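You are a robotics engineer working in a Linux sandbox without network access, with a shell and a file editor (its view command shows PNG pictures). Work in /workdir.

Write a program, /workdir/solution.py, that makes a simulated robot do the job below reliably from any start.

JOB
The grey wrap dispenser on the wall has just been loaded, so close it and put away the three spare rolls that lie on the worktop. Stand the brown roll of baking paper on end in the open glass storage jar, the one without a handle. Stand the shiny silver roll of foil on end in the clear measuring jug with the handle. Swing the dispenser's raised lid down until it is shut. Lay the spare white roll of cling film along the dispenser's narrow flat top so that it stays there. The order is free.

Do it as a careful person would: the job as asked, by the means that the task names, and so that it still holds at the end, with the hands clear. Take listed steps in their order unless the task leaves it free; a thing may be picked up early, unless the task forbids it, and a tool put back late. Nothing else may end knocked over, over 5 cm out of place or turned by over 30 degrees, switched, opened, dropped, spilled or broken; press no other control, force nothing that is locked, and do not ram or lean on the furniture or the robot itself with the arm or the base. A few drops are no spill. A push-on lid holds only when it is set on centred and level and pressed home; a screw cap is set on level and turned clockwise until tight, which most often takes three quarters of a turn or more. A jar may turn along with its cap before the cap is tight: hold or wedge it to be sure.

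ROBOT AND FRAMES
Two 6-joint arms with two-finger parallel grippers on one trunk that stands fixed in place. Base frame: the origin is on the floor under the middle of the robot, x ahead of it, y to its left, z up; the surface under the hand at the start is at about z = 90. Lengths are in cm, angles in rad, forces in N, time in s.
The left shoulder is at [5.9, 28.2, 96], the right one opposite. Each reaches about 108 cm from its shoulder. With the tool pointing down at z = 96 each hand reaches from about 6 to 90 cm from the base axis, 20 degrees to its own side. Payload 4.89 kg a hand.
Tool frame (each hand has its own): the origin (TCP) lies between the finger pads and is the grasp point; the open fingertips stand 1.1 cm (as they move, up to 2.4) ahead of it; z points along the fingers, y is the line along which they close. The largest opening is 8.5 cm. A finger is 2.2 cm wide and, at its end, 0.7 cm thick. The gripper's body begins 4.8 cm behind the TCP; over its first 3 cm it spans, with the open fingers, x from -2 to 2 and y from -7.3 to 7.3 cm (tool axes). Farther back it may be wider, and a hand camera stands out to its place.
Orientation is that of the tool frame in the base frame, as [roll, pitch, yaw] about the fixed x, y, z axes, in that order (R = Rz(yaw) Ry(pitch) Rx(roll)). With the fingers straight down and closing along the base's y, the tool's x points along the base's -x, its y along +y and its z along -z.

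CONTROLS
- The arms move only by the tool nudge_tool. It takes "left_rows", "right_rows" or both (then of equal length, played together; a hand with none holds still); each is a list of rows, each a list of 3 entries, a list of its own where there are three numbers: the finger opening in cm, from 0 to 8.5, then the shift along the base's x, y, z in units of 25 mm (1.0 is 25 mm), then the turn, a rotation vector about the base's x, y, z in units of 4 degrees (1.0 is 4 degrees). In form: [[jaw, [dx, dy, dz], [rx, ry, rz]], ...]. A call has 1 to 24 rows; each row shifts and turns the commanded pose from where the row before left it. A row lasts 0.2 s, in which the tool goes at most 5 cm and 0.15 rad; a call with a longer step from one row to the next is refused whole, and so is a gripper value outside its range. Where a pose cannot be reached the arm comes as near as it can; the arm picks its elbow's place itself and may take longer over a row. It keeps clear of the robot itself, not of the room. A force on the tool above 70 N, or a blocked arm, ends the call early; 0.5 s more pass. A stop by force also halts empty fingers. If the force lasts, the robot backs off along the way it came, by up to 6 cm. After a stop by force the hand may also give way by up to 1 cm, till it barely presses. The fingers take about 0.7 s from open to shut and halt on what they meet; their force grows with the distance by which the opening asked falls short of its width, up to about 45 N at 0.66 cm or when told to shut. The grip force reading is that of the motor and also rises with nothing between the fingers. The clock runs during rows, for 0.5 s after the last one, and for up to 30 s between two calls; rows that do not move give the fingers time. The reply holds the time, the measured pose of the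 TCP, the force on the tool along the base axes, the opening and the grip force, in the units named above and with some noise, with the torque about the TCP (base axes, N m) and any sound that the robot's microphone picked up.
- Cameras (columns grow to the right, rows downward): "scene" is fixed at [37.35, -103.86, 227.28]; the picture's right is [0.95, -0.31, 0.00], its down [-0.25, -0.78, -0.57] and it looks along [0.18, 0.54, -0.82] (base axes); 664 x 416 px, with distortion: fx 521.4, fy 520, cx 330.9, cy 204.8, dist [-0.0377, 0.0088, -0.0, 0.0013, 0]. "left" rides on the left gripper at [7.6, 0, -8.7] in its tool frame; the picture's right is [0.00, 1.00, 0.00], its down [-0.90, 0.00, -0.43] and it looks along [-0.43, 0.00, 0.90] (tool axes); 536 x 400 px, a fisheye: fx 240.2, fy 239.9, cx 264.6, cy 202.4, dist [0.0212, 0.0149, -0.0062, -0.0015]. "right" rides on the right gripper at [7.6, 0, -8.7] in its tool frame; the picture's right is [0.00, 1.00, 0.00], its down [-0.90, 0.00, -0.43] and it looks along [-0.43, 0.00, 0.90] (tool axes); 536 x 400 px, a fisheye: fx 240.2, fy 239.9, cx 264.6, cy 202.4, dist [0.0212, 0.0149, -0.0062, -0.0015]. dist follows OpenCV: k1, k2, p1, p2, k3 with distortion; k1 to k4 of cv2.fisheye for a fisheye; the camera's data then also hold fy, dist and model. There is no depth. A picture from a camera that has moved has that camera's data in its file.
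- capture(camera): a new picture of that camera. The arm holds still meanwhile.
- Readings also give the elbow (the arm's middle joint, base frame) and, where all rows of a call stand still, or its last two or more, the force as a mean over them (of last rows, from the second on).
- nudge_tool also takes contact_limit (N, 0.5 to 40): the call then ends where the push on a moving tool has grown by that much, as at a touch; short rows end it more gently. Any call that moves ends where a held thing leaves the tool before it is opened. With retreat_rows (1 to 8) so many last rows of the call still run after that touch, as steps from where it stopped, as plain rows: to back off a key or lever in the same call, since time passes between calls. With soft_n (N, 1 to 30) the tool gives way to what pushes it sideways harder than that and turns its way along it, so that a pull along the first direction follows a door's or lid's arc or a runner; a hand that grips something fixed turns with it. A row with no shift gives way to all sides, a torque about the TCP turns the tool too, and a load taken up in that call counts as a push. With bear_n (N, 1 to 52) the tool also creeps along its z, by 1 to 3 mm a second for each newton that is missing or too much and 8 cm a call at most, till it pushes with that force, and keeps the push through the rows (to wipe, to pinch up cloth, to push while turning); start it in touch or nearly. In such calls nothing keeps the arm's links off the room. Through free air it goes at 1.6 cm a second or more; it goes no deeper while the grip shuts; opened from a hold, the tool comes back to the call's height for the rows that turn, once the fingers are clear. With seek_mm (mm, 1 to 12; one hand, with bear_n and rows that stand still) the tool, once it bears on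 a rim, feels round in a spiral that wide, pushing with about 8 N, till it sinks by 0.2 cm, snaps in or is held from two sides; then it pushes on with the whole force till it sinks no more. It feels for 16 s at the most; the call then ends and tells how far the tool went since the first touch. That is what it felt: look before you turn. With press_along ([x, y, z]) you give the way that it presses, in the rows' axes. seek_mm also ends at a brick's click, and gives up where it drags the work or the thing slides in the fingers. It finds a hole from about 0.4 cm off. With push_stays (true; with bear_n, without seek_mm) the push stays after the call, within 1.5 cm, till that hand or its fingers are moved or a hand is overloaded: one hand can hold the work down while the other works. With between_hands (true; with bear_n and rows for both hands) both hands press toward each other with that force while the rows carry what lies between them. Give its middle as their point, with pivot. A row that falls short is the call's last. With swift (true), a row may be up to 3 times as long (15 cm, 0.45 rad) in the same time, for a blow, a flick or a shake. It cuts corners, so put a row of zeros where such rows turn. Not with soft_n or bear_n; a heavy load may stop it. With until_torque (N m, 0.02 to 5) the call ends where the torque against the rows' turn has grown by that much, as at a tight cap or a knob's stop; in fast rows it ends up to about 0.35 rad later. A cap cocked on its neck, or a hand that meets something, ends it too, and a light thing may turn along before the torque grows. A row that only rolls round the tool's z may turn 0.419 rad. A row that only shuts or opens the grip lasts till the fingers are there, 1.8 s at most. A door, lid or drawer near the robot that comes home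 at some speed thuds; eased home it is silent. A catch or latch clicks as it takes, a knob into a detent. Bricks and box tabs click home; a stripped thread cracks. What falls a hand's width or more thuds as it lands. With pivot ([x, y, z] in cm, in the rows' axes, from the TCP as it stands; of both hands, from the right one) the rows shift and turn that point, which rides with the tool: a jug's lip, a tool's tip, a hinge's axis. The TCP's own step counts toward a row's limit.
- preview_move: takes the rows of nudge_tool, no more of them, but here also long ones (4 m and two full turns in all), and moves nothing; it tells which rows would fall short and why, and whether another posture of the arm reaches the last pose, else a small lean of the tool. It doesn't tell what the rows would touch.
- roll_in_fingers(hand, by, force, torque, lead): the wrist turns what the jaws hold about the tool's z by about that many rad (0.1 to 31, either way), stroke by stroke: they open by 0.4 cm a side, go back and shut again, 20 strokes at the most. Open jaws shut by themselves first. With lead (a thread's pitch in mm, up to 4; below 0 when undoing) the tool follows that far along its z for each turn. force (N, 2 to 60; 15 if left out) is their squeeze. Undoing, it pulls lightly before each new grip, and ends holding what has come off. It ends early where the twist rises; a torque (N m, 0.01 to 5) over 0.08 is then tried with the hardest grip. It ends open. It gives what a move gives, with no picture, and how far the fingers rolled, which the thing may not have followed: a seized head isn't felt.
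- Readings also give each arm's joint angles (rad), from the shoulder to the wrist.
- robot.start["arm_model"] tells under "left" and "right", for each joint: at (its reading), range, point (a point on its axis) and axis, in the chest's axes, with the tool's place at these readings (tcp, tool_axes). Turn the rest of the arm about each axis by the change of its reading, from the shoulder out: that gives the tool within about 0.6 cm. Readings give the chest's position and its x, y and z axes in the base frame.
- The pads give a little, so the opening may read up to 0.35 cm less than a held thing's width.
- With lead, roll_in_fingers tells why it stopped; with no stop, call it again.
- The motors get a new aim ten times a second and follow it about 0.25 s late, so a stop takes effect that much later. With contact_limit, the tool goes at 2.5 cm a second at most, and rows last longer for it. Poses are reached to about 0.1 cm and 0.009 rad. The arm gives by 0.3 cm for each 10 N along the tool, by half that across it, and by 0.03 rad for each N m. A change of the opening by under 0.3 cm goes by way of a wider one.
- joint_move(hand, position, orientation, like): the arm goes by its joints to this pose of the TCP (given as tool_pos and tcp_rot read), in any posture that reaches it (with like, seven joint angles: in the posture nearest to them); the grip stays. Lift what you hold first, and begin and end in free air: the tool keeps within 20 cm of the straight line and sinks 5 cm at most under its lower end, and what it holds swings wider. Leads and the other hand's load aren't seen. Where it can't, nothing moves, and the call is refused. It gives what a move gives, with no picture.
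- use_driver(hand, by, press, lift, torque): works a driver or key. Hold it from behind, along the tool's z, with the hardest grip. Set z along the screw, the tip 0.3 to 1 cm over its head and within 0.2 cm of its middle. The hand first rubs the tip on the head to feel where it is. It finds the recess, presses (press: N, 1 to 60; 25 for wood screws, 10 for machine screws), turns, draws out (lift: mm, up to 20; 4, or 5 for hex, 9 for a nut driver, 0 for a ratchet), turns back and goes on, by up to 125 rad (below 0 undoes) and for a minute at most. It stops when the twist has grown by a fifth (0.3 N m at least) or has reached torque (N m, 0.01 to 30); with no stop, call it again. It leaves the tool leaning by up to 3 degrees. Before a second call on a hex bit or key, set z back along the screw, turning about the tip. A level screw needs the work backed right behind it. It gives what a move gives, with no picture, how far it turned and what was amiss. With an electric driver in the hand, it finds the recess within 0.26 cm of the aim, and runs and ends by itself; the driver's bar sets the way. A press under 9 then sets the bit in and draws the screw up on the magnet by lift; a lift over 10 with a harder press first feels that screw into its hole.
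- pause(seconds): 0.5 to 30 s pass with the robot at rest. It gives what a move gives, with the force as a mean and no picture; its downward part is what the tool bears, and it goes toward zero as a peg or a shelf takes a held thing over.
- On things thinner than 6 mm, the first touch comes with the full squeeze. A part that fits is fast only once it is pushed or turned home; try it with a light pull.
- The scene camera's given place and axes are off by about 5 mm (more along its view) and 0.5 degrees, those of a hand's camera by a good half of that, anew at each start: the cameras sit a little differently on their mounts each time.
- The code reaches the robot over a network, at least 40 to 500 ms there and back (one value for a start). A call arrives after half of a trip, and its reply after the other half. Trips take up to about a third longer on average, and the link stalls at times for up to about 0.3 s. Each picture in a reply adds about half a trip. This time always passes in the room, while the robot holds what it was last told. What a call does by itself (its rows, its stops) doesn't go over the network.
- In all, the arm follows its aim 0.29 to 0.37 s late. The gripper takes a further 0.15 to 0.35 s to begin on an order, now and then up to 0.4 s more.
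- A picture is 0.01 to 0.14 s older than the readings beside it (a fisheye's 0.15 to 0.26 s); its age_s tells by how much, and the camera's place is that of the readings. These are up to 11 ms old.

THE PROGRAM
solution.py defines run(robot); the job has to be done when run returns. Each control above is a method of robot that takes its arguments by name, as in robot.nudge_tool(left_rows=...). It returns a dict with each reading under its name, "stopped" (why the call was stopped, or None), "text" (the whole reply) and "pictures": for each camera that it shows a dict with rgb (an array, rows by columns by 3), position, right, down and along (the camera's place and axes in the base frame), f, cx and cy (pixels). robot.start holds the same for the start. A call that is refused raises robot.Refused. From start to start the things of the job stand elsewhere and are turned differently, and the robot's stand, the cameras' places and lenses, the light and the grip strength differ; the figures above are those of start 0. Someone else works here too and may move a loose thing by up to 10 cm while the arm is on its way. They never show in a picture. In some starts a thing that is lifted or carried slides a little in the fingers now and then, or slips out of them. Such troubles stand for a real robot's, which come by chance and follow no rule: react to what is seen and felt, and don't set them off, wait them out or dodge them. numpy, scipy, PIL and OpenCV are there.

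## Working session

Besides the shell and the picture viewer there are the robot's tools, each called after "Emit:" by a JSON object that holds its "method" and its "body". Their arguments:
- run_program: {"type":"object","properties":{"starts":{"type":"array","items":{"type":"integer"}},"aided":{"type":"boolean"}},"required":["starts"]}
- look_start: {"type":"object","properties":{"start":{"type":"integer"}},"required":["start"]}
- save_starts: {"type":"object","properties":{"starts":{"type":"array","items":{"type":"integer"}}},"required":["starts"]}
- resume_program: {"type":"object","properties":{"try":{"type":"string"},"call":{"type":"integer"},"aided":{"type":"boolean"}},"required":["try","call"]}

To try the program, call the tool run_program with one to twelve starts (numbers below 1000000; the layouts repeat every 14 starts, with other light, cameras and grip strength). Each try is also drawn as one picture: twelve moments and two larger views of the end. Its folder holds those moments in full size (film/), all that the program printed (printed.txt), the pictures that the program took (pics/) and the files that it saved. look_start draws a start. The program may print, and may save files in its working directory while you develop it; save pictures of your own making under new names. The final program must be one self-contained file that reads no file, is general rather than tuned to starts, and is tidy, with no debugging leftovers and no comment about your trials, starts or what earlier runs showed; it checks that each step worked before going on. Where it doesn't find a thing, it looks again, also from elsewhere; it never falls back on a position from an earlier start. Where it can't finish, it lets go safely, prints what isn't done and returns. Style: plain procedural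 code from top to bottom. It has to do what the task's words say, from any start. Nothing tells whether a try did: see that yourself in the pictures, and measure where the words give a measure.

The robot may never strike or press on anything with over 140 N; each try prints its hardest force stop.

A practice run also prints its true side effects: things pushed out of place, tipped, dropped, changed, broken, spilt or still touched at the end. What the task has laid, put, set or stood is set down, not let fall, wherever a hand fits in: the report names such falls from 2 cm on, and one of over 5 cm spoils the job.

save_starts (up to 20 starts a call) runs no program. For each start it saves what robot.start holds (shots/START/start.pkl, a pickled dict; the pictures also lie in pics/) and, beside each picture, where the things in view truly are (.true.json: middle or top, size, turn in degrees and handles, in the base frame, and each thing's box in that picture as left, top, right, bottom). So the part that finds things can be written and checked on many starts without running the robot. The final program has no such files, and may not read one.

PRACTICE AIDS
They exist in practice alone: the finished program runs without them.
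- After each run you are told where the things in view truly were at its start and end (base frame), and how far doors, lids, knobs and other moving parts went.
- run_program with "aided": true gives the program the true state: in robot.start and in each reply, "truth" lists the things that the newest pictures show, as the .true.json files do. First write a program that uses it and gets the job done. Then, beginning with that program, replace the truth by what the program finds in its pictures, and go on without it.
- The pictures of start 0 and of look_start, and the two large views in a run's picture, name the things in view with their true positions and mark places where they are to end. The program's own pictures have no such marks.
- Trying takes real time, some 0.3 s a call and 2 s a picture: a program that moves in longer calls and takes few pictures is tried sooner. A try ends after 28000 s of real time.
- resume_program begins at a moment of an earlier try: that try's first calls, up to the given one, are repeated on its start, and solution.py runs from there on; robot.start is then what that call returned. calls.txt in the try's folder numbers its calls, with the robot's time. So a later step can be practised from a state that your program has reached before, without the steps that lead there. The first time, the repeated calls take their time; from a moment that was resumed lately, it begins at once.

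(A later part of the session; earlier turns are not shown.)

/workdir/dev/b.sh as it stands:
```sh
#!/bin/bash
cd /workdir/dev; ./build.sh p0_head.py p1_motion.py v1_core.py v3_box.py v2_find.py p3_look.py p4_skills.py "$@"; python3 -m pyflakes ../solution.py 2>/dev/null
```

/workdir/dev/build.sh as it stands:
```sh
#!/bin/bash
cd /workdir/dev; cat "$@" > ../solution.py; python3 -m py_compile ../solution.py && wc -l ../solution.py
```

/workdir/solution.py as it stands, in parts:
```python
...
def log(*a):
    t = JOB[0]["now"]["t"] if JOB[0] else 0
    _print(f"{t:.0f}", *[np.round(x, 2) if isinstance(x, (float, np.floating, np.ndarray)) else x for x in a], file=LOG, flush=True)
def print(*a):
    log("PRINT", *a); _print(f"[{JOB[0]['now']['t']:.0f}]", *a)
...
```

```bash
cd /workdir/dev && ./b.sh && cp ../solution.py good_v1.py && python3 - <<'E'
import re,glob
for d in sorted(glob.glob('/workdir/runs/016_start*')):
    L=[re.sub(r'\s+',' ',l.strip()) for l in open(d+'/log.txt')];by='';o={}
    for l in L:
        if ' PIC ' in l:by=l.split()[-1]
        k=by.replace('look_at/','').split('/')[0]
        if 'close box' in l:o['box']=l.split('box')[1]
        m=re.search(r'vessel (\w+) (85|1.5) \[(.*)\] (.*)',l)
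        if m:e=[float(x) for x in m[3].split()];o.setdefault(k,'');o[k]+=f' {m[1]} {m[4]}({(e[0]**2+e[1]**2)**.5:.1f})'
        m=re.search(r'best (roll|lid)_sketch \[(.*)\] (.*)',l)
        if m:o.setdefault(k,'');o[k]+=f' {m[1]} {m[3]}'+(f'@{m[2]}' if m[1]=='lid' else '')
        if 'rolls |' in l:o.setdefault(k,'');o[k]+=l.split('rolls')[1].replace(' q',' ').replace('|',',')
        if ' slant ' in l:o.setdefault(k,'');o[k]+=' sl'+l.split()[-1][:2]
        if ' handle ' in l and k=='survey':o[k]+=' h'+'/'.join(l.split()[-2:])
    print(d[-7:],*[f'{k}:{v}' for k,v in o.items()],sep='\n   ')
E
```

```text
1321 ../solution.py
```

```bash
cd /workdir/dev; ls; cat b.sh; wc -l *.py; ls ../runs | tail -30
```

```text
b.sh
base.py
build.sh
cam.py
dbg.py
dbg2.py
e1.py
e2.py
e3.py
e4.py
e5.py
fake.py
k0.py
k1.py
k2.py
kin.py
lg.py
mk.sh
mont.py
old_p3.py
old_p4.py
p0_head.py
p1_motion.py
p2_truth.py
p3_look.py
p4_skills.py
rec.py
sub.py
t1.py
v1_core.py
v2_find.py
v3_box.py
vt.py
#!/bin/bash
cd /workdir/dev; ./build.sh p0_head.py p1_motion.py v1_core.py v3_box.py v2_find.py p3_look.py p4_skills.py "$@"; python3 -m pyflakes ../solution.py 2>/dev/null
    26 base.py
    36 cam.py
    45 dbg.py
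    80 dbg2.py
    16 e1.py
    26 e2.py
    29 e3.py
    25 e4.py
    22 e5.py
    29 fake.py
    15 k0.py
    20 k1.py
    15 k2.py
    56 kin.py
     8 lg.py
    12 mont.py
    48 old_p3.py
   280 old_p4.py
    75 p0_head.py
   287 p1_motion.py
    36 p2_truth.py
   215 p3_look.py
   355 p4_skills.py
    16 rec.py
     2 sub.py
     9 t1.py
   164 v1_core.py
   155 v2_find.py
    70 v3_box.py
    31 vt.py
  2203 total
008_start10
008_start3
008_start7
009_start0
010_start0
011_start0
012_start0
012_start14
013_start1
013_start2
013_start4
013_start6
013_start7
013_start8
014_start10
014_start12
014_start13
014_start14
014_start8
014_start9
015_start0
015_start8
016_start1
016_start10
016_start13
016_start2
016_start4
016_start6
016_start7
016_start9
```

```bash
cd /workdir/dev; cat p0_head.py p1_motion.py
```

```text
"""Shut the wrap dispenser and put the three spare rolls away.

Lengths are in cm, angles in rad unless a name says otherwise, all in the robot's base frame.
The dict `job` carries the robot, its last readings and what is known about the room.
"""
import itertools
import re

import cv2
import numpy as np
from scipy.spatial.transform import Rotation

UP = np.array([0.0, 0.0, 1.0])
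HANDS = ("left", "right")
WORKTOP = 90.0

# The robot: left arm (the right one is its mirror image), gripper and mast.
ARM_BASE = np.array([6.0, 42.0, 96.0])
UPPER_ARM, FOREARM, WRIST_SIDE, WRIST_STEP, HAND_LENGTH = 42.5, 39.2, 13.4, 10.0, 24.2
JOINT_RANGE = np.array([[-1.9, 1.9], [-1.5, 1.8], [0.17, 2.78], [-1.05, 4.6], [0.3, 2.84], [-2.98, 2.98]])
PARKED = np.array([-0.55, -0.15, 1.0, 0.85, 1.57, 0.0])
SHOULDER_REACH = 21.0
FINGERTIP = 2.3
HAND_BALLS = np.array([  # x, y, z in the tool frame, radius; the first two are the fingertips
    [0, 3.0, 0.5, 1.2], [0, -3.0, 0.5, 1.2], [0, 4.0, -3.0, 1.8], [0, -4.0, -3.0, 1.8],
    [0, 5.1, -6.8, 2.1], [0, -5.1, -6.8, 2.1], [0, 0, -7.5, 2.8], [0, 0, -12.5, 4.2], [0, 0, -18, 4.2],
    [0, 0, -24, 4.6], [0, 0, -27, 4.2], [7.9, 0, -9.5, 2.3], [-4.4, 0, -10, 2.3]])
MAST_BALLS = np.array([[-7, 0, z, 6] for z in range(85, 150, 10)] + [[-4, 0, 155, 14]], float)

# The job and its things.
STEPS = {"lid": "shutting the dispenser's lid", "film": "laying the cling film on the dispenser",
         "foil": "standing the foil in the jug", "paper": "standing the baking paper in the jar"}
VESSEL_FOR = {"foil": "jug", "paper": "jar"}
ROLL_RADIUS, ROLL_LENGTH = 1.72, 29.6
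GRIP_OPENING = {"paper": 3.15, "foil": 3.28, "film": 2.75}  # the foil roll dents easily
VESSELS = {"jar": {"foot": 5.0, "rim": 4.95, "height": 16.2, "floor": 0.6},
           "jug": {"foot": 4.8, "rim": 5.95, "height": 14.5, "floor": 0.5}}
JUG_RING, HANDLE_OUT = 3.95, 9.6
WORKTOP_DEPTH = 72.8
BOX_HALF_WIDTH, BOX_DEPTH, BOX_HEIGHT = 19.3, 6.1, 17.0
HINGE_OUT, HINGE_DOWN, LID_LENGTH, LID_RAISED = 5.6, 3.3, 13.4, np.radians(102)
LID_FRONT = 6.25
LAYING_PITCH, STANDING_SLANT = np.radians(20), np.radians(42)
CLUTTER_HEIGHT = 10.0

# What edges are looked for in: a mix of the log colour channels, and the slope that counts as faint.
GREY, BROWNNESS = (1 / 3, 1 / 3, 1 / 3), (1, 0, -1)
GLASS_TONE, FAINT_TONE, PALE_TONE, DARK_TONE = (GREY, 0.003), (GREY, 0.008), (GREY, 0.015), (GREY, 0.03)
BROWN_TONE = (BROWNNESS, 0.05)
BROWN_SHINE = -0.4


class Trouble(Exception):
    """A step could not be done or did not work."""


def unit(v):
    v = np.asarray(v, float)
    return v / (np.linalg.norm(v, axis=-1, keepdims=True) + 1e-12)


def heading(yaw):
    return np.stack([np.cos(yaw), np.sin(yaw), np.zeros_like(yaw)], -1)


def turn(rotation_vector):
    return Rotation.from_rotvec(rotation_vector).as_matrix()


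def tool_axes(along, closing):
    """The orientation whose fingers point along `along` and close along `closing`."""
    z = unit(along)
    y = unit(closing - z * (z @ closing))
    return np.stack([np.cross(y, z), y, z], -1)


# ---------------------------------------------------------------- kinematics and clearance

def other_hand(hand):
    return HANDS[1 - HANDS.index(hand)]


def mirror(hand):
    return np.array([1.0, 1.0 if hand == "left" else -1.0, 1.0])


def forward(hand, joints):
    """Tool places, tool axes and balls around the arm's links for rows of six joint angles."""
    q = np.atleast_2d(joints).T[:, :, None]
    out, side = heading(-q[0, :, 0]), heading(np.pi / 2 - q[0, :, 0])
    elbow = ARM_BASE + UPPER_ARM * (np.sin(q[1]) * out + np.cos(q[1]) * UP)
    wrist = elbow + FOREARM * (np.sin(q[1] + q[2]) * out + np.cos(q[1] + q[2]) * UP)
    tilt = q[1] + q[2] - q[3]
    step = np.cos(tilt) * out - np.sin(tilt) * UP
    z = -np.cos(q[4]) * side - np.sin(q[4]) * np.cross(step, side)
    x = -np.cos(q[5]) * step + np.sin(q[5]) * np.cross(z, step)
    inner = wrist - WRIST_SIDE * side
    place = inner + WRIST_STEP * step + HAND_LENGTH * z
    centres = [ARM_BASE + 0 * out]
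    centres += [ARM_BASE + t * (elbow - ARM_BASE) - 13.8 * side for t in np.linspace(0, 1, 6)]
    centres += [elbow + t * (wrist - elbow) for t in np.linspace(0, 1, 7)]
    centres += [wrist - 6.5 * side, inner - 2 * step, inner + 4 * step]
    radii = np.array([7.5] + [6.5] * 6 + [6.5, 5, 4.8, 4.8, 4.8, 4.8, 5] + [4.5] * 3)
    flip = mirror(hand)
    x, z = x * flip, z * flip
    return place * flip, np.stack([x, np.cross(z, x), z], -1), np.stack(centres, 1) * flip, radii


def inverse(hand, places, axes):
    """Joint angles (elbow up, wrist not flipped) for tool poses; NaN where out of reach."""
    flip = mirror(hand)
    axes = np.reshape(axes, (-1, 3, 3))
    x, z = axes[:, :, 0] * flip, axes[:, :, 2] * flip
    w = np.reshape(places, (-1, 3)) * flip - HAND_LENGTH * z - ARM_BASE
    radius = np.hypot(w[:, 0], w[:, 1])
    q0 = np.arctan2(-w[:, 1], w[:, 0]) - np.arcsin(WRIST_SIDE / np.maximum(radius, WRIST_SIDE))
    out, side = heading(-q0), heading(np.pi / 2 - q0)
    step = unit(np.cross(side, z)) * -1
    q4 = np.arccos(np.clip(-(z * side).sum(1), -1, 1))
    q5 = np.arctan2((x * np.cross(z, step)).sum(1), -(x * step).sum(1))
    w = w - WRIST_STEP * step
    ahead, high = (w * out).sum(1), w[:, 2]
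    bend = (ahead ** 2 + high ** 2 - UPPER_ARM ** 2 - FOREARM ** 2) / (2 * UPPER_ARM * FOREARM)
    q2 = np.arccos(np.clip(bend, -1, 1))
    q1 = np.arctan2(ahead, high) - np.arctan2(FOREARM * np.sin(q2), UPPER_ARM + FOREARM * np.cos(q2))
    q3 = (q1 + q2 - np.arctan2(-step[:, 2], (step * out).sum(1)) + 1.3) % (2 * np.pi) - 1.3
    q = np.stack([q0, q1, q2, q3, q4, q5], -1)
    q[(radius < WRIST_SIDE + 2.5) | ((q < JOINT_RANGE[:, 0]) | (q > JOINT_RANGE[:, 1])).any(1)] = np.nan
    return q


def joints_of(job, hand):
    return np.delete(job["now"][hand + "_joint angles"], 2)


def pose_of(job, hand):
    now = job["now"]
    return np.array(now[hand + "_tool_pos"]), Rotation.from_euler("xyz", now[hand + "_tcp_rot"]).as_matrix()


def roll_balls(roll, count=11):
    along = np.linspace(-1, 1, count) * (ROLL_LENGTH / 2 - 1)
    return np.c_[roll["centre"] + along[:, None] * roll["axis"], np.full(count, ROLL_RADIUS + 0.2)]


def arm_balls(hand, joints, load=None):
    """Centres and radii of balls around the links, the hand and its load, and the part of each."""
    place, axes, links, radii = forward(hand, joints)
    local = HAND_BALLS if load is None else np.vstack([HAND_BALLS, load])
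    centres = np.concatenate([links, place[:, None] + np.einsum("nij,bj->nbi", axes, local[:, :3])], 1)
    parts = ["arm"] * 14 + ["wrist"] * 3 + ["tip"] * 2 + ["hand"] * (len(HAND_BALLS) - 2)
    return centres, np.r_[radii, local[:, 3]], np.array(parts + ["load"] * (len(local) - len(HAND_BALLS)))


def box_distance(points, low, high):
    gap = np.maximum(np.array(low) - points, points - np.array(high))
    return np.linalg.norm(np.maximum(gap, 0), axis=-1) + np.minimum(gap.max(-1), 0)


def post_distance(points, foot, radius, height):
    aside = np.linalg.norm(points[..., :2] - foot[:2], axis=-1) - radius
    above = points[..., 2] - WORKTOP - height
    return np.hypot(np.maximum(aside, 0), np.maximum(above, 0)) + np.minimum(np.maximum(aside, above), 0)


def clearance(job, hand, joints, load=None, working_at=()):
    """The least gap between the arm with its load and the room, for each row of joint angles.

    `working_at` names what the fingers and the load may come close to."""
    joints = np.atleast_2d(joints)
    lost = np.isnan(joints).any(1)
    centres, radii, parts = arm_balls(hand, np.where(lost[:, None], PARKED, joints), load)
    working = np.isin(parts, ("tip", "load"))
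    outer = working | (parts == "hand")
    moving = np.arange(len(parts)) > 2
    gaps = []

    def keep_off(distance, which):
        gaps.append((distance - radii)[:, which].min(1))

    height = centres[..., 2] - WORKTOP
    short = np.maximum(job["edge"]["distance"] - centres @ job["edge"]["inward"], 0)
    over_clutter = np.where(short > 0, np.hypot(short, np.maximum(height - CLUTTER_HEIGHT, 0)), height - CLUTTER_HEIGHT)
    keep_off(over_clutter, moving & ~outer if "worktop" in working_at else moving)
    keep_off(height + 1.5, moving & ~working)
    box = job.get("dispenser")
    if box:
        local = (centres - box["origin"]) @ box["axes"]
        spared = working | (parts == "hand") if "dispenser" in working_at else np.zeros_like(working)
        depth = BOX_DEPTH + (LID_LENGTH if box["lid"] else 0)
        keep_off(-local[..., 0], ~(working & spared))
        keep_off(box_distance(local, [-depth, -BOX_HALF_WIDTH, -BOX_HEIGHT], [9, BOX_HALF_WIDTH, 0]), ~spared)
        local[..., 1] = np.abs(local[..., 1])
        keep_off(box_distance(local, [-20, BOX_HALF_WIDTH + 13, -99], [9, 999, 99]), moving)
    for name, vessel in job["vessels"].items():
        which = moving & ~working if name in working_at else moving
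        keep_off(post_distance(centres, vessel["foot"], VESSELS[name]["rim"], VESSELS[name]["height"]), which)
        if "handle" in vessel:
            keep_off(post_distance(centres, vessel["foot"] + 7.5 * vessel["handle"], 3, 13.5), which)
        if vessel.get("filled") and name not in working_at:
            keep_off(post_distance(centres, vessel["foot"], vessel["filled"], ROLL_LENGTH + 1), moving)
    other = other_hand(hand)
    other_centres, other_radii, _ = arm_balls(other, joints_of(job, other))
    fixed = np.vstack([MAST_BALLS, np.c_[other_centres[0], other_radii + 1]])
    keep_off((np.linalg.norm(centres[:, :, None] - fixed[:, :3], axis=-1) - fixed[:, 3]).min(-1), moving)
    own = np.linalg.norm(centres[:, :, None] - centres[:, None, :11], axis=-1) - radii[:11]
    keep_off(own.min(-1), outer)
    wrist = centres[:, 16] - ARM_BASE * mirror(hand)
    ahead = (wrist * heading(-joints[:, 0]) * mirror(hand)).sum(1)
    tilt = joints[:, 1] + joints[:, 2] - joints[:, 3]
    gaps.append(ahead + (WRIST_STEP - 4) * np.cos(tilt) - 5)
    shoulder = (ARM_BASE - SHOULDER_REACH * heading(np.pi / 2 - joints[:, 0])) * mirror(hand)
    gaps.append(3 * (job["edge"]["distance"] - shoulder @ job["edge"]["inward"] - 0.8))
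    return np.where(lost, -99.0, np.min(gaps, 0))


# ---------------------------------------------------------------- moving

def take_reply(job, reply):
    job["now"] = reply
    if reply["stopped"]:
        job["aim"] = {hand: pose_of(job, hand) for hand in HANDS}
    return reply["stopped"]


def play_rows(job, hand, poses, options):
    rows = []
    place, axes = job["aim"][hand]
    for next_place, next_axes in poses:
        spin = Rotation.from_matrix(next_axes @ axes.T).as_rotvec()
        rows.append([job["jaw"][hand], ((next_place - place) / 2.5).tolist(), (spin / np.radians(4)).tolist()])
        place, axes = next_place, next_axes
    try:
        reply = job["robot"].nudge_tool(**{hand + "_rows": rows}, **options)
    except job["robot"].Refused as refusal:
        raise Trouble(f"a move was refused: {refusal}")
    job["aim"][hand] = (place, axes)
    if take_reply(job, reply):
        return reply["stopped"]
    if np.linalg.norm(pose_of(job, hand)[0] - place) > 1.5:
        job["aim"][hand] = pose_of(job, hand)
        return "the arm fell short"
    return None


def follow(job, hand, poses, jaw=None, **options):
    """Lead the tool through the poses, one a row. Returns why it was stopped, or None."""
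    if jaw is not None:
        job["jaw"][hand] = float(jaw)
    restarts = 0
    while poses:
        batch, poses = poses[:24], poses[24:]
        stopped = play_rows(job, hand, batch, options)
        if hand in job["held"] and not holds_roll(job, hand):
            raise Trouble(f"the {job['held'].pop(hand)['name']} roll slipped out of the fingers")
        slid = re.search(r"row (\d+).*left the tool", stopped or "")
        if slid and restarts < 5:
            restarts += 1
            rest = batch[int(slid[1]) - 1:] or batch[-1:]
            poses = straight_poses(job["aim"][hand], rest[0], 2.0) + rest[1:] + poses
        elif stopped:
            return stopped
    return None


def straight_poses(start, goal, step):
    spin = Rotation.from_matrix(goal[1] @ start[1].T).as_rotvec()
    count = int(max(np.linalg.norm(goal[0] - start[0]) / step, np.linalg.norm(spin) / 0.1)) + 1
    return [(start[0] + (goal[0] - start[0]) * i / count, turn(spin * i / count) @ start[1])
            for i in range(1, count + 1)]


def move_straight(job, hand, goal, step=3.0, **options):
    return follow(job, hand, straight_poses(job["aim"][hand], goal, step), **options)


def shift(job, hand, by, step=3.0, **options):
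    place, axes = job["aim"][hand]
    return move_straight(job, hand, (place + by, axes), step, **options)


def set_jaw(job, hand, jaw):
    follow(job, hand, [job["aim"][hand]] * 3, jaw=jaw)


def load_of(job, hand):
    return roll_balls(job["held"][hand]) if hand in job["held"] else None


def find_route(job, hand, start, goal, load):
    """Corners of a way through joint space that keeps clear of the room, or None."""
    ends = np.array([start, goal])
    at_ends = clearance(job, hand, ends, load)

    def free(a, b):
        way = np.linspace(a, b, int(np.abs(b - a).max() / 0.05) + 2)
        from_ends = np.abs(way[:, None] - ends).max(-1)
        wanted = np.minimum(3.0, (at_ends - 0.3 + 8 * from_ends).min(1))
        return (clearance(job, hand, way, load) >= wanted).all()

    def length(*corners):
        return np.linalg.norm(np.diff(corners, axis=0) * [1.5, 1.5, 1.2, 0.8, 0.7, 0.5], axis=1).sum()

    if free(start, goal):
        return [start, goal]
    random = np.random.default_rng(0)
    vias = start + random.uniform(0, 1, (400, 6)) * (goal - start)
    vias += random.normal(size=(400, 6)) * random.uniform(0.1, 0.7, (400, 1))
    vias = np.clip(vias, *JOINT_RANGE.T)
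    vias = sorted(vias[clearance(job, hand, vias, load) > 3.5], key=lambda via: length(start, via, goal))
    from_start, to_goal = [], []
    for via in vias[:80]:
        first, last = free(start, via), free(via, goal)
        if first and last:
            return [start, via, goal]
        from_start += [via] * int(first)
        to_goal += [via] * int(last)
    pairs = sorted(itertools.product(from_start, to_goal), key=lambda pair: length(start, *pair, goal))
    return next(([start, a, b, goal] for a, b in pairs[:120] if free(a, b)), None)


def travel(job, hand, goal_joints, jaw=None):
    """Go through free air to these joint angles; raises Trouble if the arm does not get there."""
    start = inverse(hand, *job["aim"][hand])[0]
    start = joints_of(job, hand) if np.isnan(start).any() else start
    load = load_of(job, hand)
    if clearance(job, hand, goal_joints, load, ["worktop"])[0] < 0:
        raise Trouble(f"no room for the {hand} arm where it should go")
    corners = find_route(job, hand, start, goal_joints, load)
    if corners is None:
        raise Trouble(f"no free way for the {hand} arm")
    way = np.vstack([np.linspace(a, b, 200) for a, b in zip(corners, corners[1:])])
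    places, axes = forward(hand, way)[:2]
    spins = Rotation.from_matrix(axes[1:] @ axes[:-1].transpose(0, 2, 1)).magnitude()
    effort = np.max([np.linalg.norm(np.diff(places, axis=0), axis=1) / 4.0, spins / 0.125,
                     np.abs(np.diff(way, axis=0)).max(1) / 0.16], 0)
    rows = np.r_[0, np.cumsum(effort)]
    picks = np.searchsorted(rows, np.linspace(0, rows[-1], int(rows[-1]) + 2)[1:] - 1e-9)
    stopped = follow(job, hand, [(places[i], axes[i]) for i in picks], jaw=jaw)
    if stopped:
        raise Trouble(f"the {hand} arm was stopped on its way: {stopped}")


def park(job, hand):
    if np.abs(joints_of(job, hand) - PARKED).max() > 0.1:
        travel(job, hand, PARKED)


def as_if_parked(job):
    """The job with both arms parked, for choosing which of them is to do a step."""
    return dict(job, now={hand + "_joint angles": np.insert(PARKED, 2, 0) for hand in HANDS})


def rise(job, hand, height):
    """Lift the tool straight up to this height, slowly at first."""
    missing = height - job["aim"][hand][0][2]
    if missing > 0.5:
        place, axes = job["aim"][hand]
        heights = [h for h in (0.3, 0.7, 1.3, 2.2, 3.5, *np.arange(5.5, 60, 2.5)) if h < missing] + [missing]
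        return follow(job, hand, [(place + h * UP, axes) for h in heights])
    return None
```

```bash
cd /workdir/dev; cat p3_look.py p4_skills.py
```

```text
# ---------------------------------------------------------------- looking

def photograph(job, camera):
    take_reply(job, job["robot"].pause(seconds=0.5))
    return make_view(job, camera, job["robot"].capture(camera=camera)["pictures"][camera])


def look_at(job, target, eye, hands=HANDS):
    """Bring a free hand to a place near `eye`, point it at the target and take a picture."""
    spread = np.r_[0, np.geomspace(2, 40, 300)][:, None] * [1, 1, 0.5]
    eyes = eye + np.random.default_rng(1).normal(size=spread.shape) * spread
    sideways = job["dispenser"]["axes"][:, 1] if "dispenser" in job else np.array([0.0, 1.0, 0.0])
    axes = np.array([tool_axes(target - place, sideways) for place in eyes])
    options = []
    for hand in hands:
        joints = inverse(hand, eyes, axes)
        gaps = clearance(as_if_parked(job), hand, joints)
        costs = np.linalg.norm(eyes - eye, axis=1) + 0.25 * np.linalg.norm(eye - ARM_BASE * mirror(hand))
        costs += 2 * np.abs(joints - joints_of(job, hand)).sum(1)
        options += [(costs[i], hand, joints[i]) for i in np.flatnonzero(gaps > 4)]
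    if not options:
        raise Trouble("no place to look from")
    _, hand, joints = min(options, key=lambda option: option[0])
    park(job, other_hand(hand))
    travel(job, hand, joints, jaw=8.5)
    return photograph(job, hand)


def in_front(job, out, along, height):
    """The point so far out from the wall, along it from the dispenser's middle and over the worktop."""
    box = job["dispenser"]
    return at_worktop(box["origin"] + box["axes"] @ [-out, along, 0], height)


def note_dispenser(job, pose):
    axes = wall_axes(pose[3])
    job.setdefault("dispenser", {"lid": LID_RAISED}).update(origin=pose[:3], axes=axes, yaw=pose[3])
    job["edge"] = {"inward": axes[:, 0], "distance": pose[:3] @ axes[:, 0] - WORKTOP_DEPTH}


def look_at_dispenser(job, along):
    box = job["dispenser"]
    return look_at(job, box["origin"] - 6 * UP, box["origin"] + box["axes"] @ [-37, along, 18])


def find_dispenser(job):
    """Find the dispenser from afar, looking ahead and then to the sides, and measure it from close by."""
    views = []
    for yaw in (0.0, 0.7, -0.7):
        for hand in HANDS:
            eye = np.array([44.0, 30.0, 140.0]) * mirror(hand)
            views.append(look_at(job, eye + 45 * heading(yaw) - 40 * UP, eye, [hand]))
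        pose, quality = fit_dispenser(views[-2:] + [photograph(job, "scene")])
        if quality > 0.5:
            note_dispenser(job, pose)
            pose, quality = refine_dispenser([look_at_dispenser(job, along) for along in (-13, 13)], pose)
        if quality > 0.5:
            note_dispenser(job, pose)
            return
    job.pop("dispenser", None)
    raise Trouble("the dispenser is nowhere to be seen")


def note_vessel(job, views, name, foot):
    vessel = job["vessels"].setdefault(name, {})
    moved = "foot" not in vessel or np.linalg.norm(vessel["foot"] - foot) > 2
    vessel["foot"] = foot
    if name == "jug" and moved:
        yaws = np.radians(np.arange(0.0, 360, 3))[:, None]
        vessel["handle"] = heading(best_of(views, handle_sketch(foot), yaws, GLASS_TONE)[0][0])


def find_vessel_again(job, view, name):
    """Look for the vessel where it stood and around there; tells whether it is in sight."""
    old = job["vessels"][name]["foot"]
    foot, quality = fit_vessel(job, [view], name, old, 1.5)
    elsewhere, better = fit_vessel(job, [view], name, old, 13)
    if better > max(0.45, quality + 0.12):
        foot, quality = elsewhere, better
    if quality > 0.33:
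        note_vessel(job, [view], name, foot)
    return quality > 0.33


def find_rolls(job, views, names):
    """Tell the paper by its colour, and the foil from the film by its shine."""
    poses = roll_poses(job, in_front(job, 40, 0, 0), 80)
    found = {}
    if "paper" in names:
        brown = roll_candidates(views, poses, True, 4)
        found.update(zip(["paper"], (roll for roll in brown if roll["quality"] > 0.45 and shine(views, roll) < BROWN_SHINE)))
    pale_names = [name for name in ("film", "foil") if name in names]
    if pale_names:
        pale = roll_candidates(views, poses, False, 12, found.values())
        pale = [roll for roll in pale if roll["quality"] > 0.43 and shine(views, roll) > BROWN_SHINE][:len(pale_names)]
        pale.sort(key=lambda roll: shine(views, roll))
        if len(pale) == 1 and len(pale_names) == 2:
            pale_names = [pale_names[int(shine(views, pale[0]) > 0.2)]]
        found.update(zip(pale_names, pale))
    return found


def survey(job):
    """Find the empty vessels and the rolls that are still to be put away; look from elsewhere if one is missing."""
    rolls = [name for name in GRIP_OPENING if name in job["to_do"]]
    vessels = [vessel for name, vessel in VESSEL_FOR.items() if name in rolls]
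    for out, height, alongs in ((52, 42, (45, 15, -15, -45)), (38, 38, (-56, -28, 0, 28, 56))):
        views = [look_at(job, in_front(job, out + 5, along, 0), in_front(job, out, along, height)) for along in alongs]
        job["vessels"] = {name: vessel for name, vessel in job["vessels"].items() if name not in vessels}
        for name in list(vessels):
            foot, quality = fit_vessel(job, views, name, in_front(job, 40, 0, 0), 85)
            if quality > 0.39:
                note_vessel(job, views, name, foot)
                vessels.remove(name)
        job["rolls"] = {**(job["rolls"] if out < 52 else {}), **find_rolls(job, views, rolls)}
        if not vessels and len(job["rolls"]) == len(rolls):
            return


def find_roll_again(job, view, name):
    """Look for the roll from close by, where it lay and around there."""
    rolls = job["rolls"]
    old = rolls.pop(name)
    brown = name == "paper"
    fits = []
    for roll in roll_candidates([view], roll_poses(job, old["centre"], 14), brown, 6, rolls.values()):
        roll["shine"] = shine([view], roll)
        quality = roll["quality"] + 0.1 * (np.linalg.norm(roll["centre"] - old["centre"]) < 2.5)
        if quality > 0.52 and brown == (roll["shine"] < BROWN_SHINE):
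            fits.append((quality, roll))
    if not fits:
        raise Trouble(f"the {name} roll is not where it was seen")
    rolls[name] = max(fits, key=lambda fit: fit[0])[1]
    if name == "film" and "foil" in rolls and rolls[name]["shine"] > max(0.27, rolls["foil"].get("shine", 0)):
        rolls["film"], rolls["foil"] = rolls["foil"], rolls["film"]
        raise Trouble("from close by this roll shines like the foil")
    return rolls[name]


def tone_of(name):
    """What the edges of this roll are looked for in, and the weight of its being brighter than beside it."""
    return (BROWN_TONE, 0.7) if name == "paper" else (FAINT_TONE, 0.0)


def holds_roll(job, hand):
    """Whether the roll is between the fingers; a light grip is checked in the hand's picture."""
    if abs(job["now"][hand + "_grip_width"] - 2 * ROLL_RADIUS) > 0.75:
        return False
    if job["now"][hand + "_finger_force"] > 2.5:
        return True
    view = photograph(job, hand)
    tone, step = tone_of(job["held"][hand]["name"])
    poses = grid(np.linspace(-0.3, 0.3, 21), np.linspace(-0.5, 0.5, 11))
    return best_of([view], roll_sketch(in_fingers(job, hand), step, detailed=False), poses, tone)[1] > 0.42


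def see_how_held(job, view, hand):
    """Correct the grip by how far the roll's end is seen to have swung in the fingers."""
    grip = job["held"][hand]
    tone, step = tone_of(grip["name"])
    poses = grid(np.linspace(-0.35, 0.35, 71), np.linspace(-0.6, 0.6, 13), np.linspace(-0.15, 0.15, 3))
    scores = score([view], tip_sketch(in_fingers(job, hand), step), poses, 1.2, tone) - 0.5 * poses[:, 0] ** 2
    if scores.max() > 0.3:
        swing = turn([0, poses[np.argmax(scores), 0], 0])
        grip.update(centre=swing @ grip["centre"], axis=swing @ grip["axis"])


def past_roll(job, view, hand):
    """The hand's view without the roll that it holds."""
    return hiding(view, carried(job, hand, roll_balls(job["held"][hand], 30)))


def lid_is_shut(job):
    box = job["dispenser"]
    angles = np.radians(np.arange(0.0, 115, 2))[:, None]
    angle = best_of([look_at_dispenser(job, 0)], lid_sketch(box), angles, PALE_TONE)[0][0]
    box["lid"] = 0.0 if angle < np.radians(11) else LID_RAISED
    return box["lid"] == 0.0


def film_lies_on_top(job):
    box = job["dispenser"]

    def placing(poses):
        centres = box["origin"] + (poses[:, :3] + [0, 0, ROLL_RADIUS]) @ box["axes"].T
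        return centres, box["axes"][:, 1] + poses[:, 3:] * box["axes"][:, 0]
    poses = grid(np.linspace(-5.3, -1.7, 5), np.arange(-10, 10.1, 0.5), np.linspace(-0.9, 0.9, 7), (-0.06, 0, 0.06))
    return any(best_of([look_at_dispenser(job, along)], roll_sketch(placing, 0.5), poses, PALE_TONE)[1] > 0.36
               for along in (0, 12))


def roll_stands_in(job, name):
    """Whether the roll is seen standing, or leaning, in its vessel."""
    vessel_name = VESSEL_FOR[name]
    vessel = job["vessels"][vessel_name]
    vessel["filled"] = 7.0

    def placing(poses):
        axes = unit(np.c_[poses[:, 2:] - poses[:, :2], np.full(len(poses), VESSELS[vessel_name]["height"])])
        return at_worktop(vessel["foot"][:2] + poses[:, :2], 0.6) + ROLL_LENGTH / 2 * axes, axes
    tone, step = tone_of(name)
    poses = grid(*[np.linspace(-2.8, 2.8, 7)] * 2, *[np.linspace(-4, 4, 11)] * 2)
    toward_middle = np.sign((in_front(job, 0, 0, 0) - vessel["foot"]) @ job["dispenser"]["axes"][:, 1])
    for inward, along in ((10, 28), (30, 8), (10, -28)):
        eye = vessel["foot"] + job["dispenser"]["axes"] @ [inward, toward_middle * along, 33]
        view = look_at(job, vessel["foot"] + 9 * UP, eye)
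        pose, quality = best_of([view], roll_sketch(placing, step), poses, tone)
        centres, axes = placing(pose[None])
        view = hiding(view, roll_balls({"centre": centres[0], "axis": axes[0]}, 30))
        if quality > 0.36 and fit_vessel(job, [view], vessel_name, vessel["foot"], 1.5)[1] > 0.25:
            return True
    del vessel["filled"]
    return False

# ---------------------------------------------------------------- the lid

def lid_poses(job, along, angles, pitches, gap):
    """Tool poses whose shut fingertips stand `gap` off the lid's face while it is open by these angles."""
    box = job["dispenser"]
    poses = []
    for angle, pitch in np.broadcast(angles, pitches):
        arm = np.array([-np.sin(angle), 0, -np.cos(angle)])
        face = np.array([-np.cos(angle), 0, np.sin(angle)])
        pointing = np.array([np.cos(pitch), 0, -np.sin(pitch)])
        tip = np.array([-HINGE_OUT, along, -HINGE_DOWN]) + 10.0 * arm + (gap + 0.5 + 1.1 * abs(pointing @ arm)) * face
        poses.append((box["origin"] + box["axes"] @ (tip - FINGERTIP * pointing),
                      tool_axes(box["axes"] @ pointing, box["axes"][:, 1])))
    return poses


def joints_along(hand, poses):
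    joints = inverse(hand, np.array([pose[0] for pose in poses]), np.array([pose[1] for pose in poses]))
    if np.abs(np.diff(joints[:, 5])).max(initial=0) > 1.5:
        joints[:] = np.nan
    return joints


def shut_lid(job):
    """Lead the lid down along its arc with shut fingers and press it home."""
    box = job["dispenser"]
    inward = box["axes"][:, 0]
    angles = np.linspace(LID_RAISED, np.radians(8), 24)
    options = []
    for hand, along, lean in itertools.product(HANDS, (0, -6, 6, -12, 12), (0, 8, 16)):
        pitches = np.radians(np.linspace(48, 22, 24) - lean)
        over = lid_poses(job, along, angles[0], pitches[0], 4.0)
        arc = lid_poses(job, along, angles, pitches, 0.0)
        home = lid_poses(job, along, 0.0, pitches[-1], -2.0)
        joints = joints_along(hand, over + arc + home)
        gap = clearance(as_if_parked(job), hand, joints[:-1], working_at=["dispenser"]).min()
        if gap > 0.5 and not np.isnan(joints).any():
            options.append((abs(along) + lean - 10 * joints[:, 2].min() - min(gap, 4), hand, arc + home, joints[0]))
    if not options:
        raise Trouble("the lid is out of reach")
    _, hand, poses, over = min(options, key=lambda option: option[0])
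    park(job, other_hand(hand))
    travel(job, hand, over, jaw=0)
    move_straight(job, hand, poses[0], step=0.4, contact_limit=10)
    if follow(job, hand, straight_poses(job["aim"][hand], poses[1], 1.0) + poses[2:-1], contact_limit=15):
        raise Trouble("the lid resists on its way down")
    box["lid"] = 0.0
    if not move_straight(job, hand, poses[-1], step=0.15, contact_limit=6):
        raise Trouble("the lid did not come to a stop")
    place, axes = pose_of(job, hand)
    front = (place + FINGERTIP * axes[:, 2] - box["origin"]) @ inward + 1.1 * abs(axes[:, 0] @ inward)
    if abs(front + LID_FRONT) < 1.5:
        note_dispenser(job, np.r_[box["origin"] + (front + LID_FRONT) * inward, box["yaw"]])
    shift(job, hand, -12 * inward)


# ---------------------------------------------------------------- taking a roll

def grip_on_roll(slant, offset):
    """The roll in the tool frame when the fingers stand at `slant` to it, `offset` from its middle."""
    axis = np.array([np.sin(slant), 0, np.cos(slant)])
    depth = FINGERTIP * np.sin(slant) + 1.1 * abs(np.cos(slant)) + 0.4 - ROLL_RADIUS
    return {"axis": axis, "centre": offset * axis + depth * np.array([-axis[2], 0, axis[0]])}


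def holding_pose(grip, centre, axis, toward):
    """The tool pose that puts the gripped roll there, with the fingers leaning `toward` a side of it."""
    def frame(a, b):
        b = unit(b - a * (a @ b))
        return np.stack([a, b, np.cross(a, b)], -1)
    axes = frame(axis, toward) @ frame(grip["axis"], UP).T
    return centre - axes @ grip["centre"], axes


def raised(pose, height):
    return pose[0] + height * UP, pose[1]


def plan_pick(job, roll, grips, plan_placing):
    """The cheapest hand, grip and way round with which the roll can be both taken and put in its place."""
    options = []
    for hand, (grip, penalty) in itertools.product(HANDS, grips):
        placings = None
        for axis in (roll["axis"], -roll["axis"]):
            pose = holding_pose(grip, roll["centre"], axis, -UP)
            joints = joints_along(hand, [raised(pose, height) for height in (0, 3, 6, 10, 17, 21)])
            gap = clearance(job, hand, joints, working_at=["worktop"]).min()
            if gap < 0.5:
                continue
            failures = sum(np.linalg.norm(place - pose[0]) < 1.5 and np.trace(axes.T @ pose[1]) > 2.98
                           for place, axes in job["blocked"])
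            placings = plan_placing(job, hand, grip) if placings is None else placings
            for cost, first_joints, _ in placings:
                cost += penalty + 1.5 * np.abs(first_joints - joints[-1]).sum() + 3 * max(0, 4 - gap) + 50 * failures
                options.append((cost, hand, grip, axis))
    if not options:
        raise Trouble("no way to take the roll and bring it to its place")
    return min(options, key=lambda option: option[0])[1:]


def pick_roll(job, name, grips, plan_placing):
    """Go over the roll, look again on the way down, grip it and lift it. Returns the hand."""
    roll = job["rolls"][name]
    hand, grip, axis = plan_pick(as_if_parked(job), roll, grips, plan_placing)
    pose = holding_pose(grip, roll["centre"], axis, -UP)
    park(job, other_hand(hand))
    travel(job, hand, inverse(hand, *raised(pose, 17))[0], jaw=8.5)
    for height in (10, 4.5):
        view = photograph(job, hand)
        seen = find_roll_again(job, view, name)
        for vessel_name, vessel in job["vessels"].items():
            if np.linalg.norm(vessel["foot"] - pose[0]) < 30 and "filled" not in vessel:
                find_vessel_again(job, view, vessel_name)
        axis = seen["axis"] * np.sign(seen["axis"] @ axis)
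        pose = holding_pose(grip, seen["centre"], axis, -UP)
        joints = joints_along(hand, [pose, raised(pose, height)])
        if (np.linalg.norm(seen["centre"] - roll["centre"]) > 3 or abs(axis @ roll["axis"]) < 0.98
                or clearance(job, hand, joints, working_at=["worktop"]).min() < -0.7):
            raise Trouble(f"something has been moved at the {name} roll")
        move_straight(job, hand, raised(pose, height), jaw=8.5 if height > 5 else 6.5)
    if move_straight(job, hand, pose, step=0.5, contact_limit=5):
        job["blocked"].append(pose)
        raise Trouble(f"the fingers met something on the way to the {name} roll")
    set_jaw(job, hand, GRIP_OPENING[name])
    del job["rolls"][name]
    job["held"][hand] = dict(grip, name=name, taken_from=(seen["centre"], axis))
    if rise(job, hand, pose[0][2] + 21):
        raise Trouble(f"the {name} roll could not be lifted")
    return hand


def let_go(job, hand, *openings):
    del job["held"][hand]
    for opening in openings:
        set_jaw(job, hand, opening)


def back_away(job, hand):
    """Lift a held roll, or draw open fingers back, until the hand is clear of the room."""
    for _ in range(5):
        if clearance(job, hand, joints_of(job, hand), load_of(job, hand))[0] > 1:
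            return
        if hand not in job["held"] and job["jaw"][hand] < 5.6:
            set_jaw(job, hand, 5.6)
        shift(job, hand, 4 * (UP if hand in job["held"] else -job["aim"][hand][1][:, 2]), step=1.0)


def put_back(job, hand):
    """Lay the held roll where it was taken from, or failing that set it down right below."""
    grip = job["held"][hand]
    try:
        pose = holding_pose(grip, *grip["taken_from"], -UP)
        travel(job, hand, inverse(hand, *raised(pose, 19))[0])
        move_straight(job, hand, raised(pose, 12))
    except Trouble as trouble:
        print(trouble)
    if hand in job["held"]:
        shift(job, hand, (WORKTOP + 1 - job["aim"][hand][0][2]) * UP, step=0.3, contact_limit=4)
        let_go(job, hand, 4.0, 5.6)


def free_hands(job):
    for hand in HANDS:
        try:
            back_away(job, hand)
            if hand in job["held"]:
                put_back(job, hand)
        except Trouble as trouble:
            print(trouble)
        back_away(job, hand)


# ---------------------------------------------------------------- standing a roll in a vessel

def standing_poses(job, name, grip, yaw):
    """The poses over the vessel, on its floor and drawn back from the standing roll."""
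    centre = job["vessels"][name]["foot"] + (VESSELS[name]["floor"] + ROLL_LENGTH / 2) * UP
    down = holding_pose(grip, centre, -UP, heading(yaw))
    return raised(down, VESSELS[name]["height"] + 3), down, (down[0] - 11 * down[1][:, 2], down[1])


def plan_standing(job, hand, grip, name):
    options = []
    for yaw in np.radians(np.arange(0, 360, 15)):
        over, down, back = standing_poses(job, name, grip, yaw)
        joints = joints_along(hand, [over, raised(down, 12), raised(down, 6), down, back, raised(back, 6)])
        if np.isnan(joints).any():
            continue
        gap = min(clearance(job, hand, joints[:1], roll_balls(grip))[0] + 1,
                  clearance(job, hand, joints, working_at=[name]).min())
        margin = np.minimum(joints - JOINT_RANGE[:, 0], JOINT_RANGE[:, 1] - joints).min()
        if gap > 1.5:
            options.append((3 * max(0, 4 - gap) + 10 * max(0, 0.3 - margin), joints[0], yaw))
    return options


def choose_placing(job, hand, options):
    """Of these (cost, first joint angles, choice), the choice that is best from where the arm is."""
    if not options:
        raise Trouble("no way to bring the roll to its place")
    return min(options, key=lambda option: option[0] + 1.5 * np.abs(option[1] - joints_of(job, hand)).sum())[2]


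def look_into(job, hand, name):
    """Carry the roll to beside the vessel and see where the vessel stands now."""
    grip = job["held"][hand]
    yaw = choose_placing(job, hand, plan_standing(job, hand, grip, name))
    place, axes = standing_poses(job, name, grip, yaw)[0]
    axes = axes @ turn([0, np.arctan2(grip["axis"][0], grip["axis"][2]) - STANDING_SLANT, 0])
    places = [place - back * heading(yaw) + side * axes[:, 1]
              for back, side in [*itertools.product((12, 6, 18), (13, -13)), (8, 8), (8, -8), (0, 0)]]
    joints = inverse(hand, np.array(places), np.array([axes] * len(places)))
    for aside in joints[clearance(job, hand, joints, roll_balls(grip)) > 1][:3]:
        travel(job, hand, aside)
        view = photograph(job, hand)
        see_how_held(job, view, hand)
        if find_vessel_again(job, past_roll(job, view, hand), name):
            return
    raise Trouble(f"the {name} is not where it was seen")


def lower_into(job, hand, name, nudge):
    """Lower the roll until it meets the vessel's floor; goes up again and says no if it is not inside."""
    grip = job["held"][hand]
    yaw = choose_placing(job, hand, plan_standing(job, hand, grip, name))
    travel(job, hand, inverse(hand, *standing_poses(job, name, grip, yaw)[0])[0])
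    see_how_held(job, photograph(job, hand), hand)
    over, down = ((place + nudge * heading(yaw), axes) for place, axes in standing_poses(job, name, grip, yaw)[:2])
    move_straight(job, hand, over, step=1.0)
    if not move_straight(job, hand, raised(down, 7), step=0.5, contact_limit=3):
        view = past_roll(job, photograph(job, hand), hand)
        if fit_vessel(job, [view], name, job["vessels"][name]["foot"], 1.5)[1] > 0.27:
            if move_straight(job, hand, raised(down, -3), step=0.2, contact_limit=3):
                if job["aim"][hand][0][2] < down[0][2] + 5:
                    return True
    rise(job, hand, over[0][2] + 3)
    return False


def stand_roll(job, roll_name):
    name = VESSEL_FOR[roll_name]
    offset = {"jug": 2.0, "jar": 4.5}[name]
    grips = [(grip_on_roll(STANDING_SLANT + steeper, offset), 14 * steeper) for steeper in np.radians([0, 10, 22, 36])]
    hand = pick_roll(job, roll_name, grips, lambda *choice: plan_standing(*choice, name))
    for nudge in (0.0, 0.0, 2.0, -2.0):
        look_into(job, hand, name)
        if lower_into(job, hand, name, nudge):
            let_go(job, hand, 3.9, 5.6)
            shift(job, hand, -11 * job["aim"][hand][1][:, 2], step=1.0)
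            shift(job, hand, 6 * UP, jaw=8.5)
            return
    raise Trouble(f"the {roll_name} roll does not go into the {name}")


# ---------------------------------------------------------------- laying the film roll on the dispenser

def laying_pose(job, grip, way, along, out):
    """The pose with the gripped roll `out` from the wall and the lower finger just over the dispenser's top."""
    box = job["dispenser"]
    centre = box["origin"] + box["axes"] @ [-out, along, ROLL_RADIUS + 2.0]
    leaning = box["axes"] @ [np.cos(LAYING_PITCH), 0, -np.sin(LAYING_PITCH)]
    return holding_pose(grip, centre, way * box["axes"][:, 1], leaning)


def plan_laying(job, hand, grip):
    inward = job["dispenser"]["axes"][:, 0]
    options = []
    for way, along, out in itertools.product((1, -1), (0, -3, 3), (0.7, 2.0, 2.9)):
        place, axes = laying_pose(job, grip, way, along, out)
        joints = joints_along(hand, [(place - 13 * inward + UP, axes), (place, axes), (place - inward - 2 * UP, axes)])
        if not np.isnan(joints).any() and clearance(job, hand, joints[::2], working_at=["dispenser"]).min() > 0.3:
            cost = 2 * out + abs(along) + 30 * max(0, 0.4 - joints[:, 2].min())
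            options.append((cost, joints[0], (way, along, out)))
    return options


def lay_film(job):
    """Set the roll down on the top against the wall, and draw the lower finger out from under it slowly."""
    grips = [(grip_on_roll(np.radians(slant), offset), 1.5 * abs(offset) + (90 - slant) / 10)
             for slant, offset in ((90, 0), (90, 4), (90, -4), (78, 5), (78, 8), (76, 10.5))]
    hand = pick_roll(job, "film", grips, plan_laying)
    grip = job["held"][hand]
    inward = job["dispenser"]["axes"][:, 0]
    place, axes = laying_pose(job, grip, *choose_placing(job, hand, plan_laying(job, hand, grip)))
    travel(job, hand, inverse(hand, place - 13 * inward + UP, axes)[0])
    move_straight(job, hand, (place - 4 * inward + UP, axes), step=1.5)
    if move_straight(job, hand, (place, axes), step=0.15, contact_limit=5):
        shift(job, hand, -0.25 * inward)
    if (place - job["aim"][hand][0]) @ inward > 3.2:
        raise Trouble("the film roll met something before the wall")
    if not shift(job, hand, -4 * UP, step=0.15, contact_limit=3):
        raise Trouble("the dispenser's top was not felt")
    shift(job, hand, 0.35 * UP)
    let_go(job, hand, 4.2)
    shift(job, hand, -3.5 * inward, step=0.08)
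    shift(job, hand, -12 * inward, step=2)


# ---------------------------------------------------------------- the job

def do_step(job, name):
    if name == "lid":
        return shut_lid(job)
    if name not in job["rolls"] or name in VESSEL_FOR and VESSEL_FOR[name] not in job["vessels"]:
        survey(job)
    if name not in job["rolls"]:
        raise Trouble(f"the {name} roll is nowhere to be seen")
    if name == "film":
        return lay_film(job)
    if VESSEL_FOR[name] not in job["vessels"]:
        raise Trouble(f"the {VESSEL_FOR[name]} is nowhere to be seen")
    return stand_roll(job, name)


def is_done(job, name):
    if name == "lid":
        return lid_is_shut(job)
    if name in job["rolls"]:
        return False
    if name == "film":
        return film_lies_on_top(job)
    return VESSEL_FOR[name] in job["vessels"] and roll_stands_in(job, name)


def attempt(job, action, *arguments):
    """The action's result; after trouble, None, with the hands empty and clear."""
    try:
        return action(job, *arguments)
    except Trouble as trouble:
        print(trouble)
        free_hands(job)
        return None


def run(robot):
    job = {"robot": robot, "now": robot.start, "vessels": {}, "rolls": {}, "held": {}, "blocked": [],
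           "edge": {"inward": np.array([1.0, 0.0, 0.0]), "distance": 20.0}, "to_do": list(STEPS)}
    job["aim"] = {hand: pose_of(job, hand) for hand in HANDS}
    job["jaw"] = {hand: min(8.5, robot.start[hand + "_grip_width"]) for hand in HANDS}
    for hand in HANDS:
        attempt(job, rise, hand, WORKTOP + 32)
    attempt(job, find_dispenser)
    if "dispenser" in job:
        attempt(job, survey)
        for name in STEPS:
            for _ in range(5):
                attempt(job, do_step, name)
                if attempt(job, is_done, name):
                    job["to_do"].remove(name)
                    break
    for hand in HANDS:
        attempt(job, park, hand)
    for name in job["to_do"]:
        print("Not done:", STEPS[name])
```

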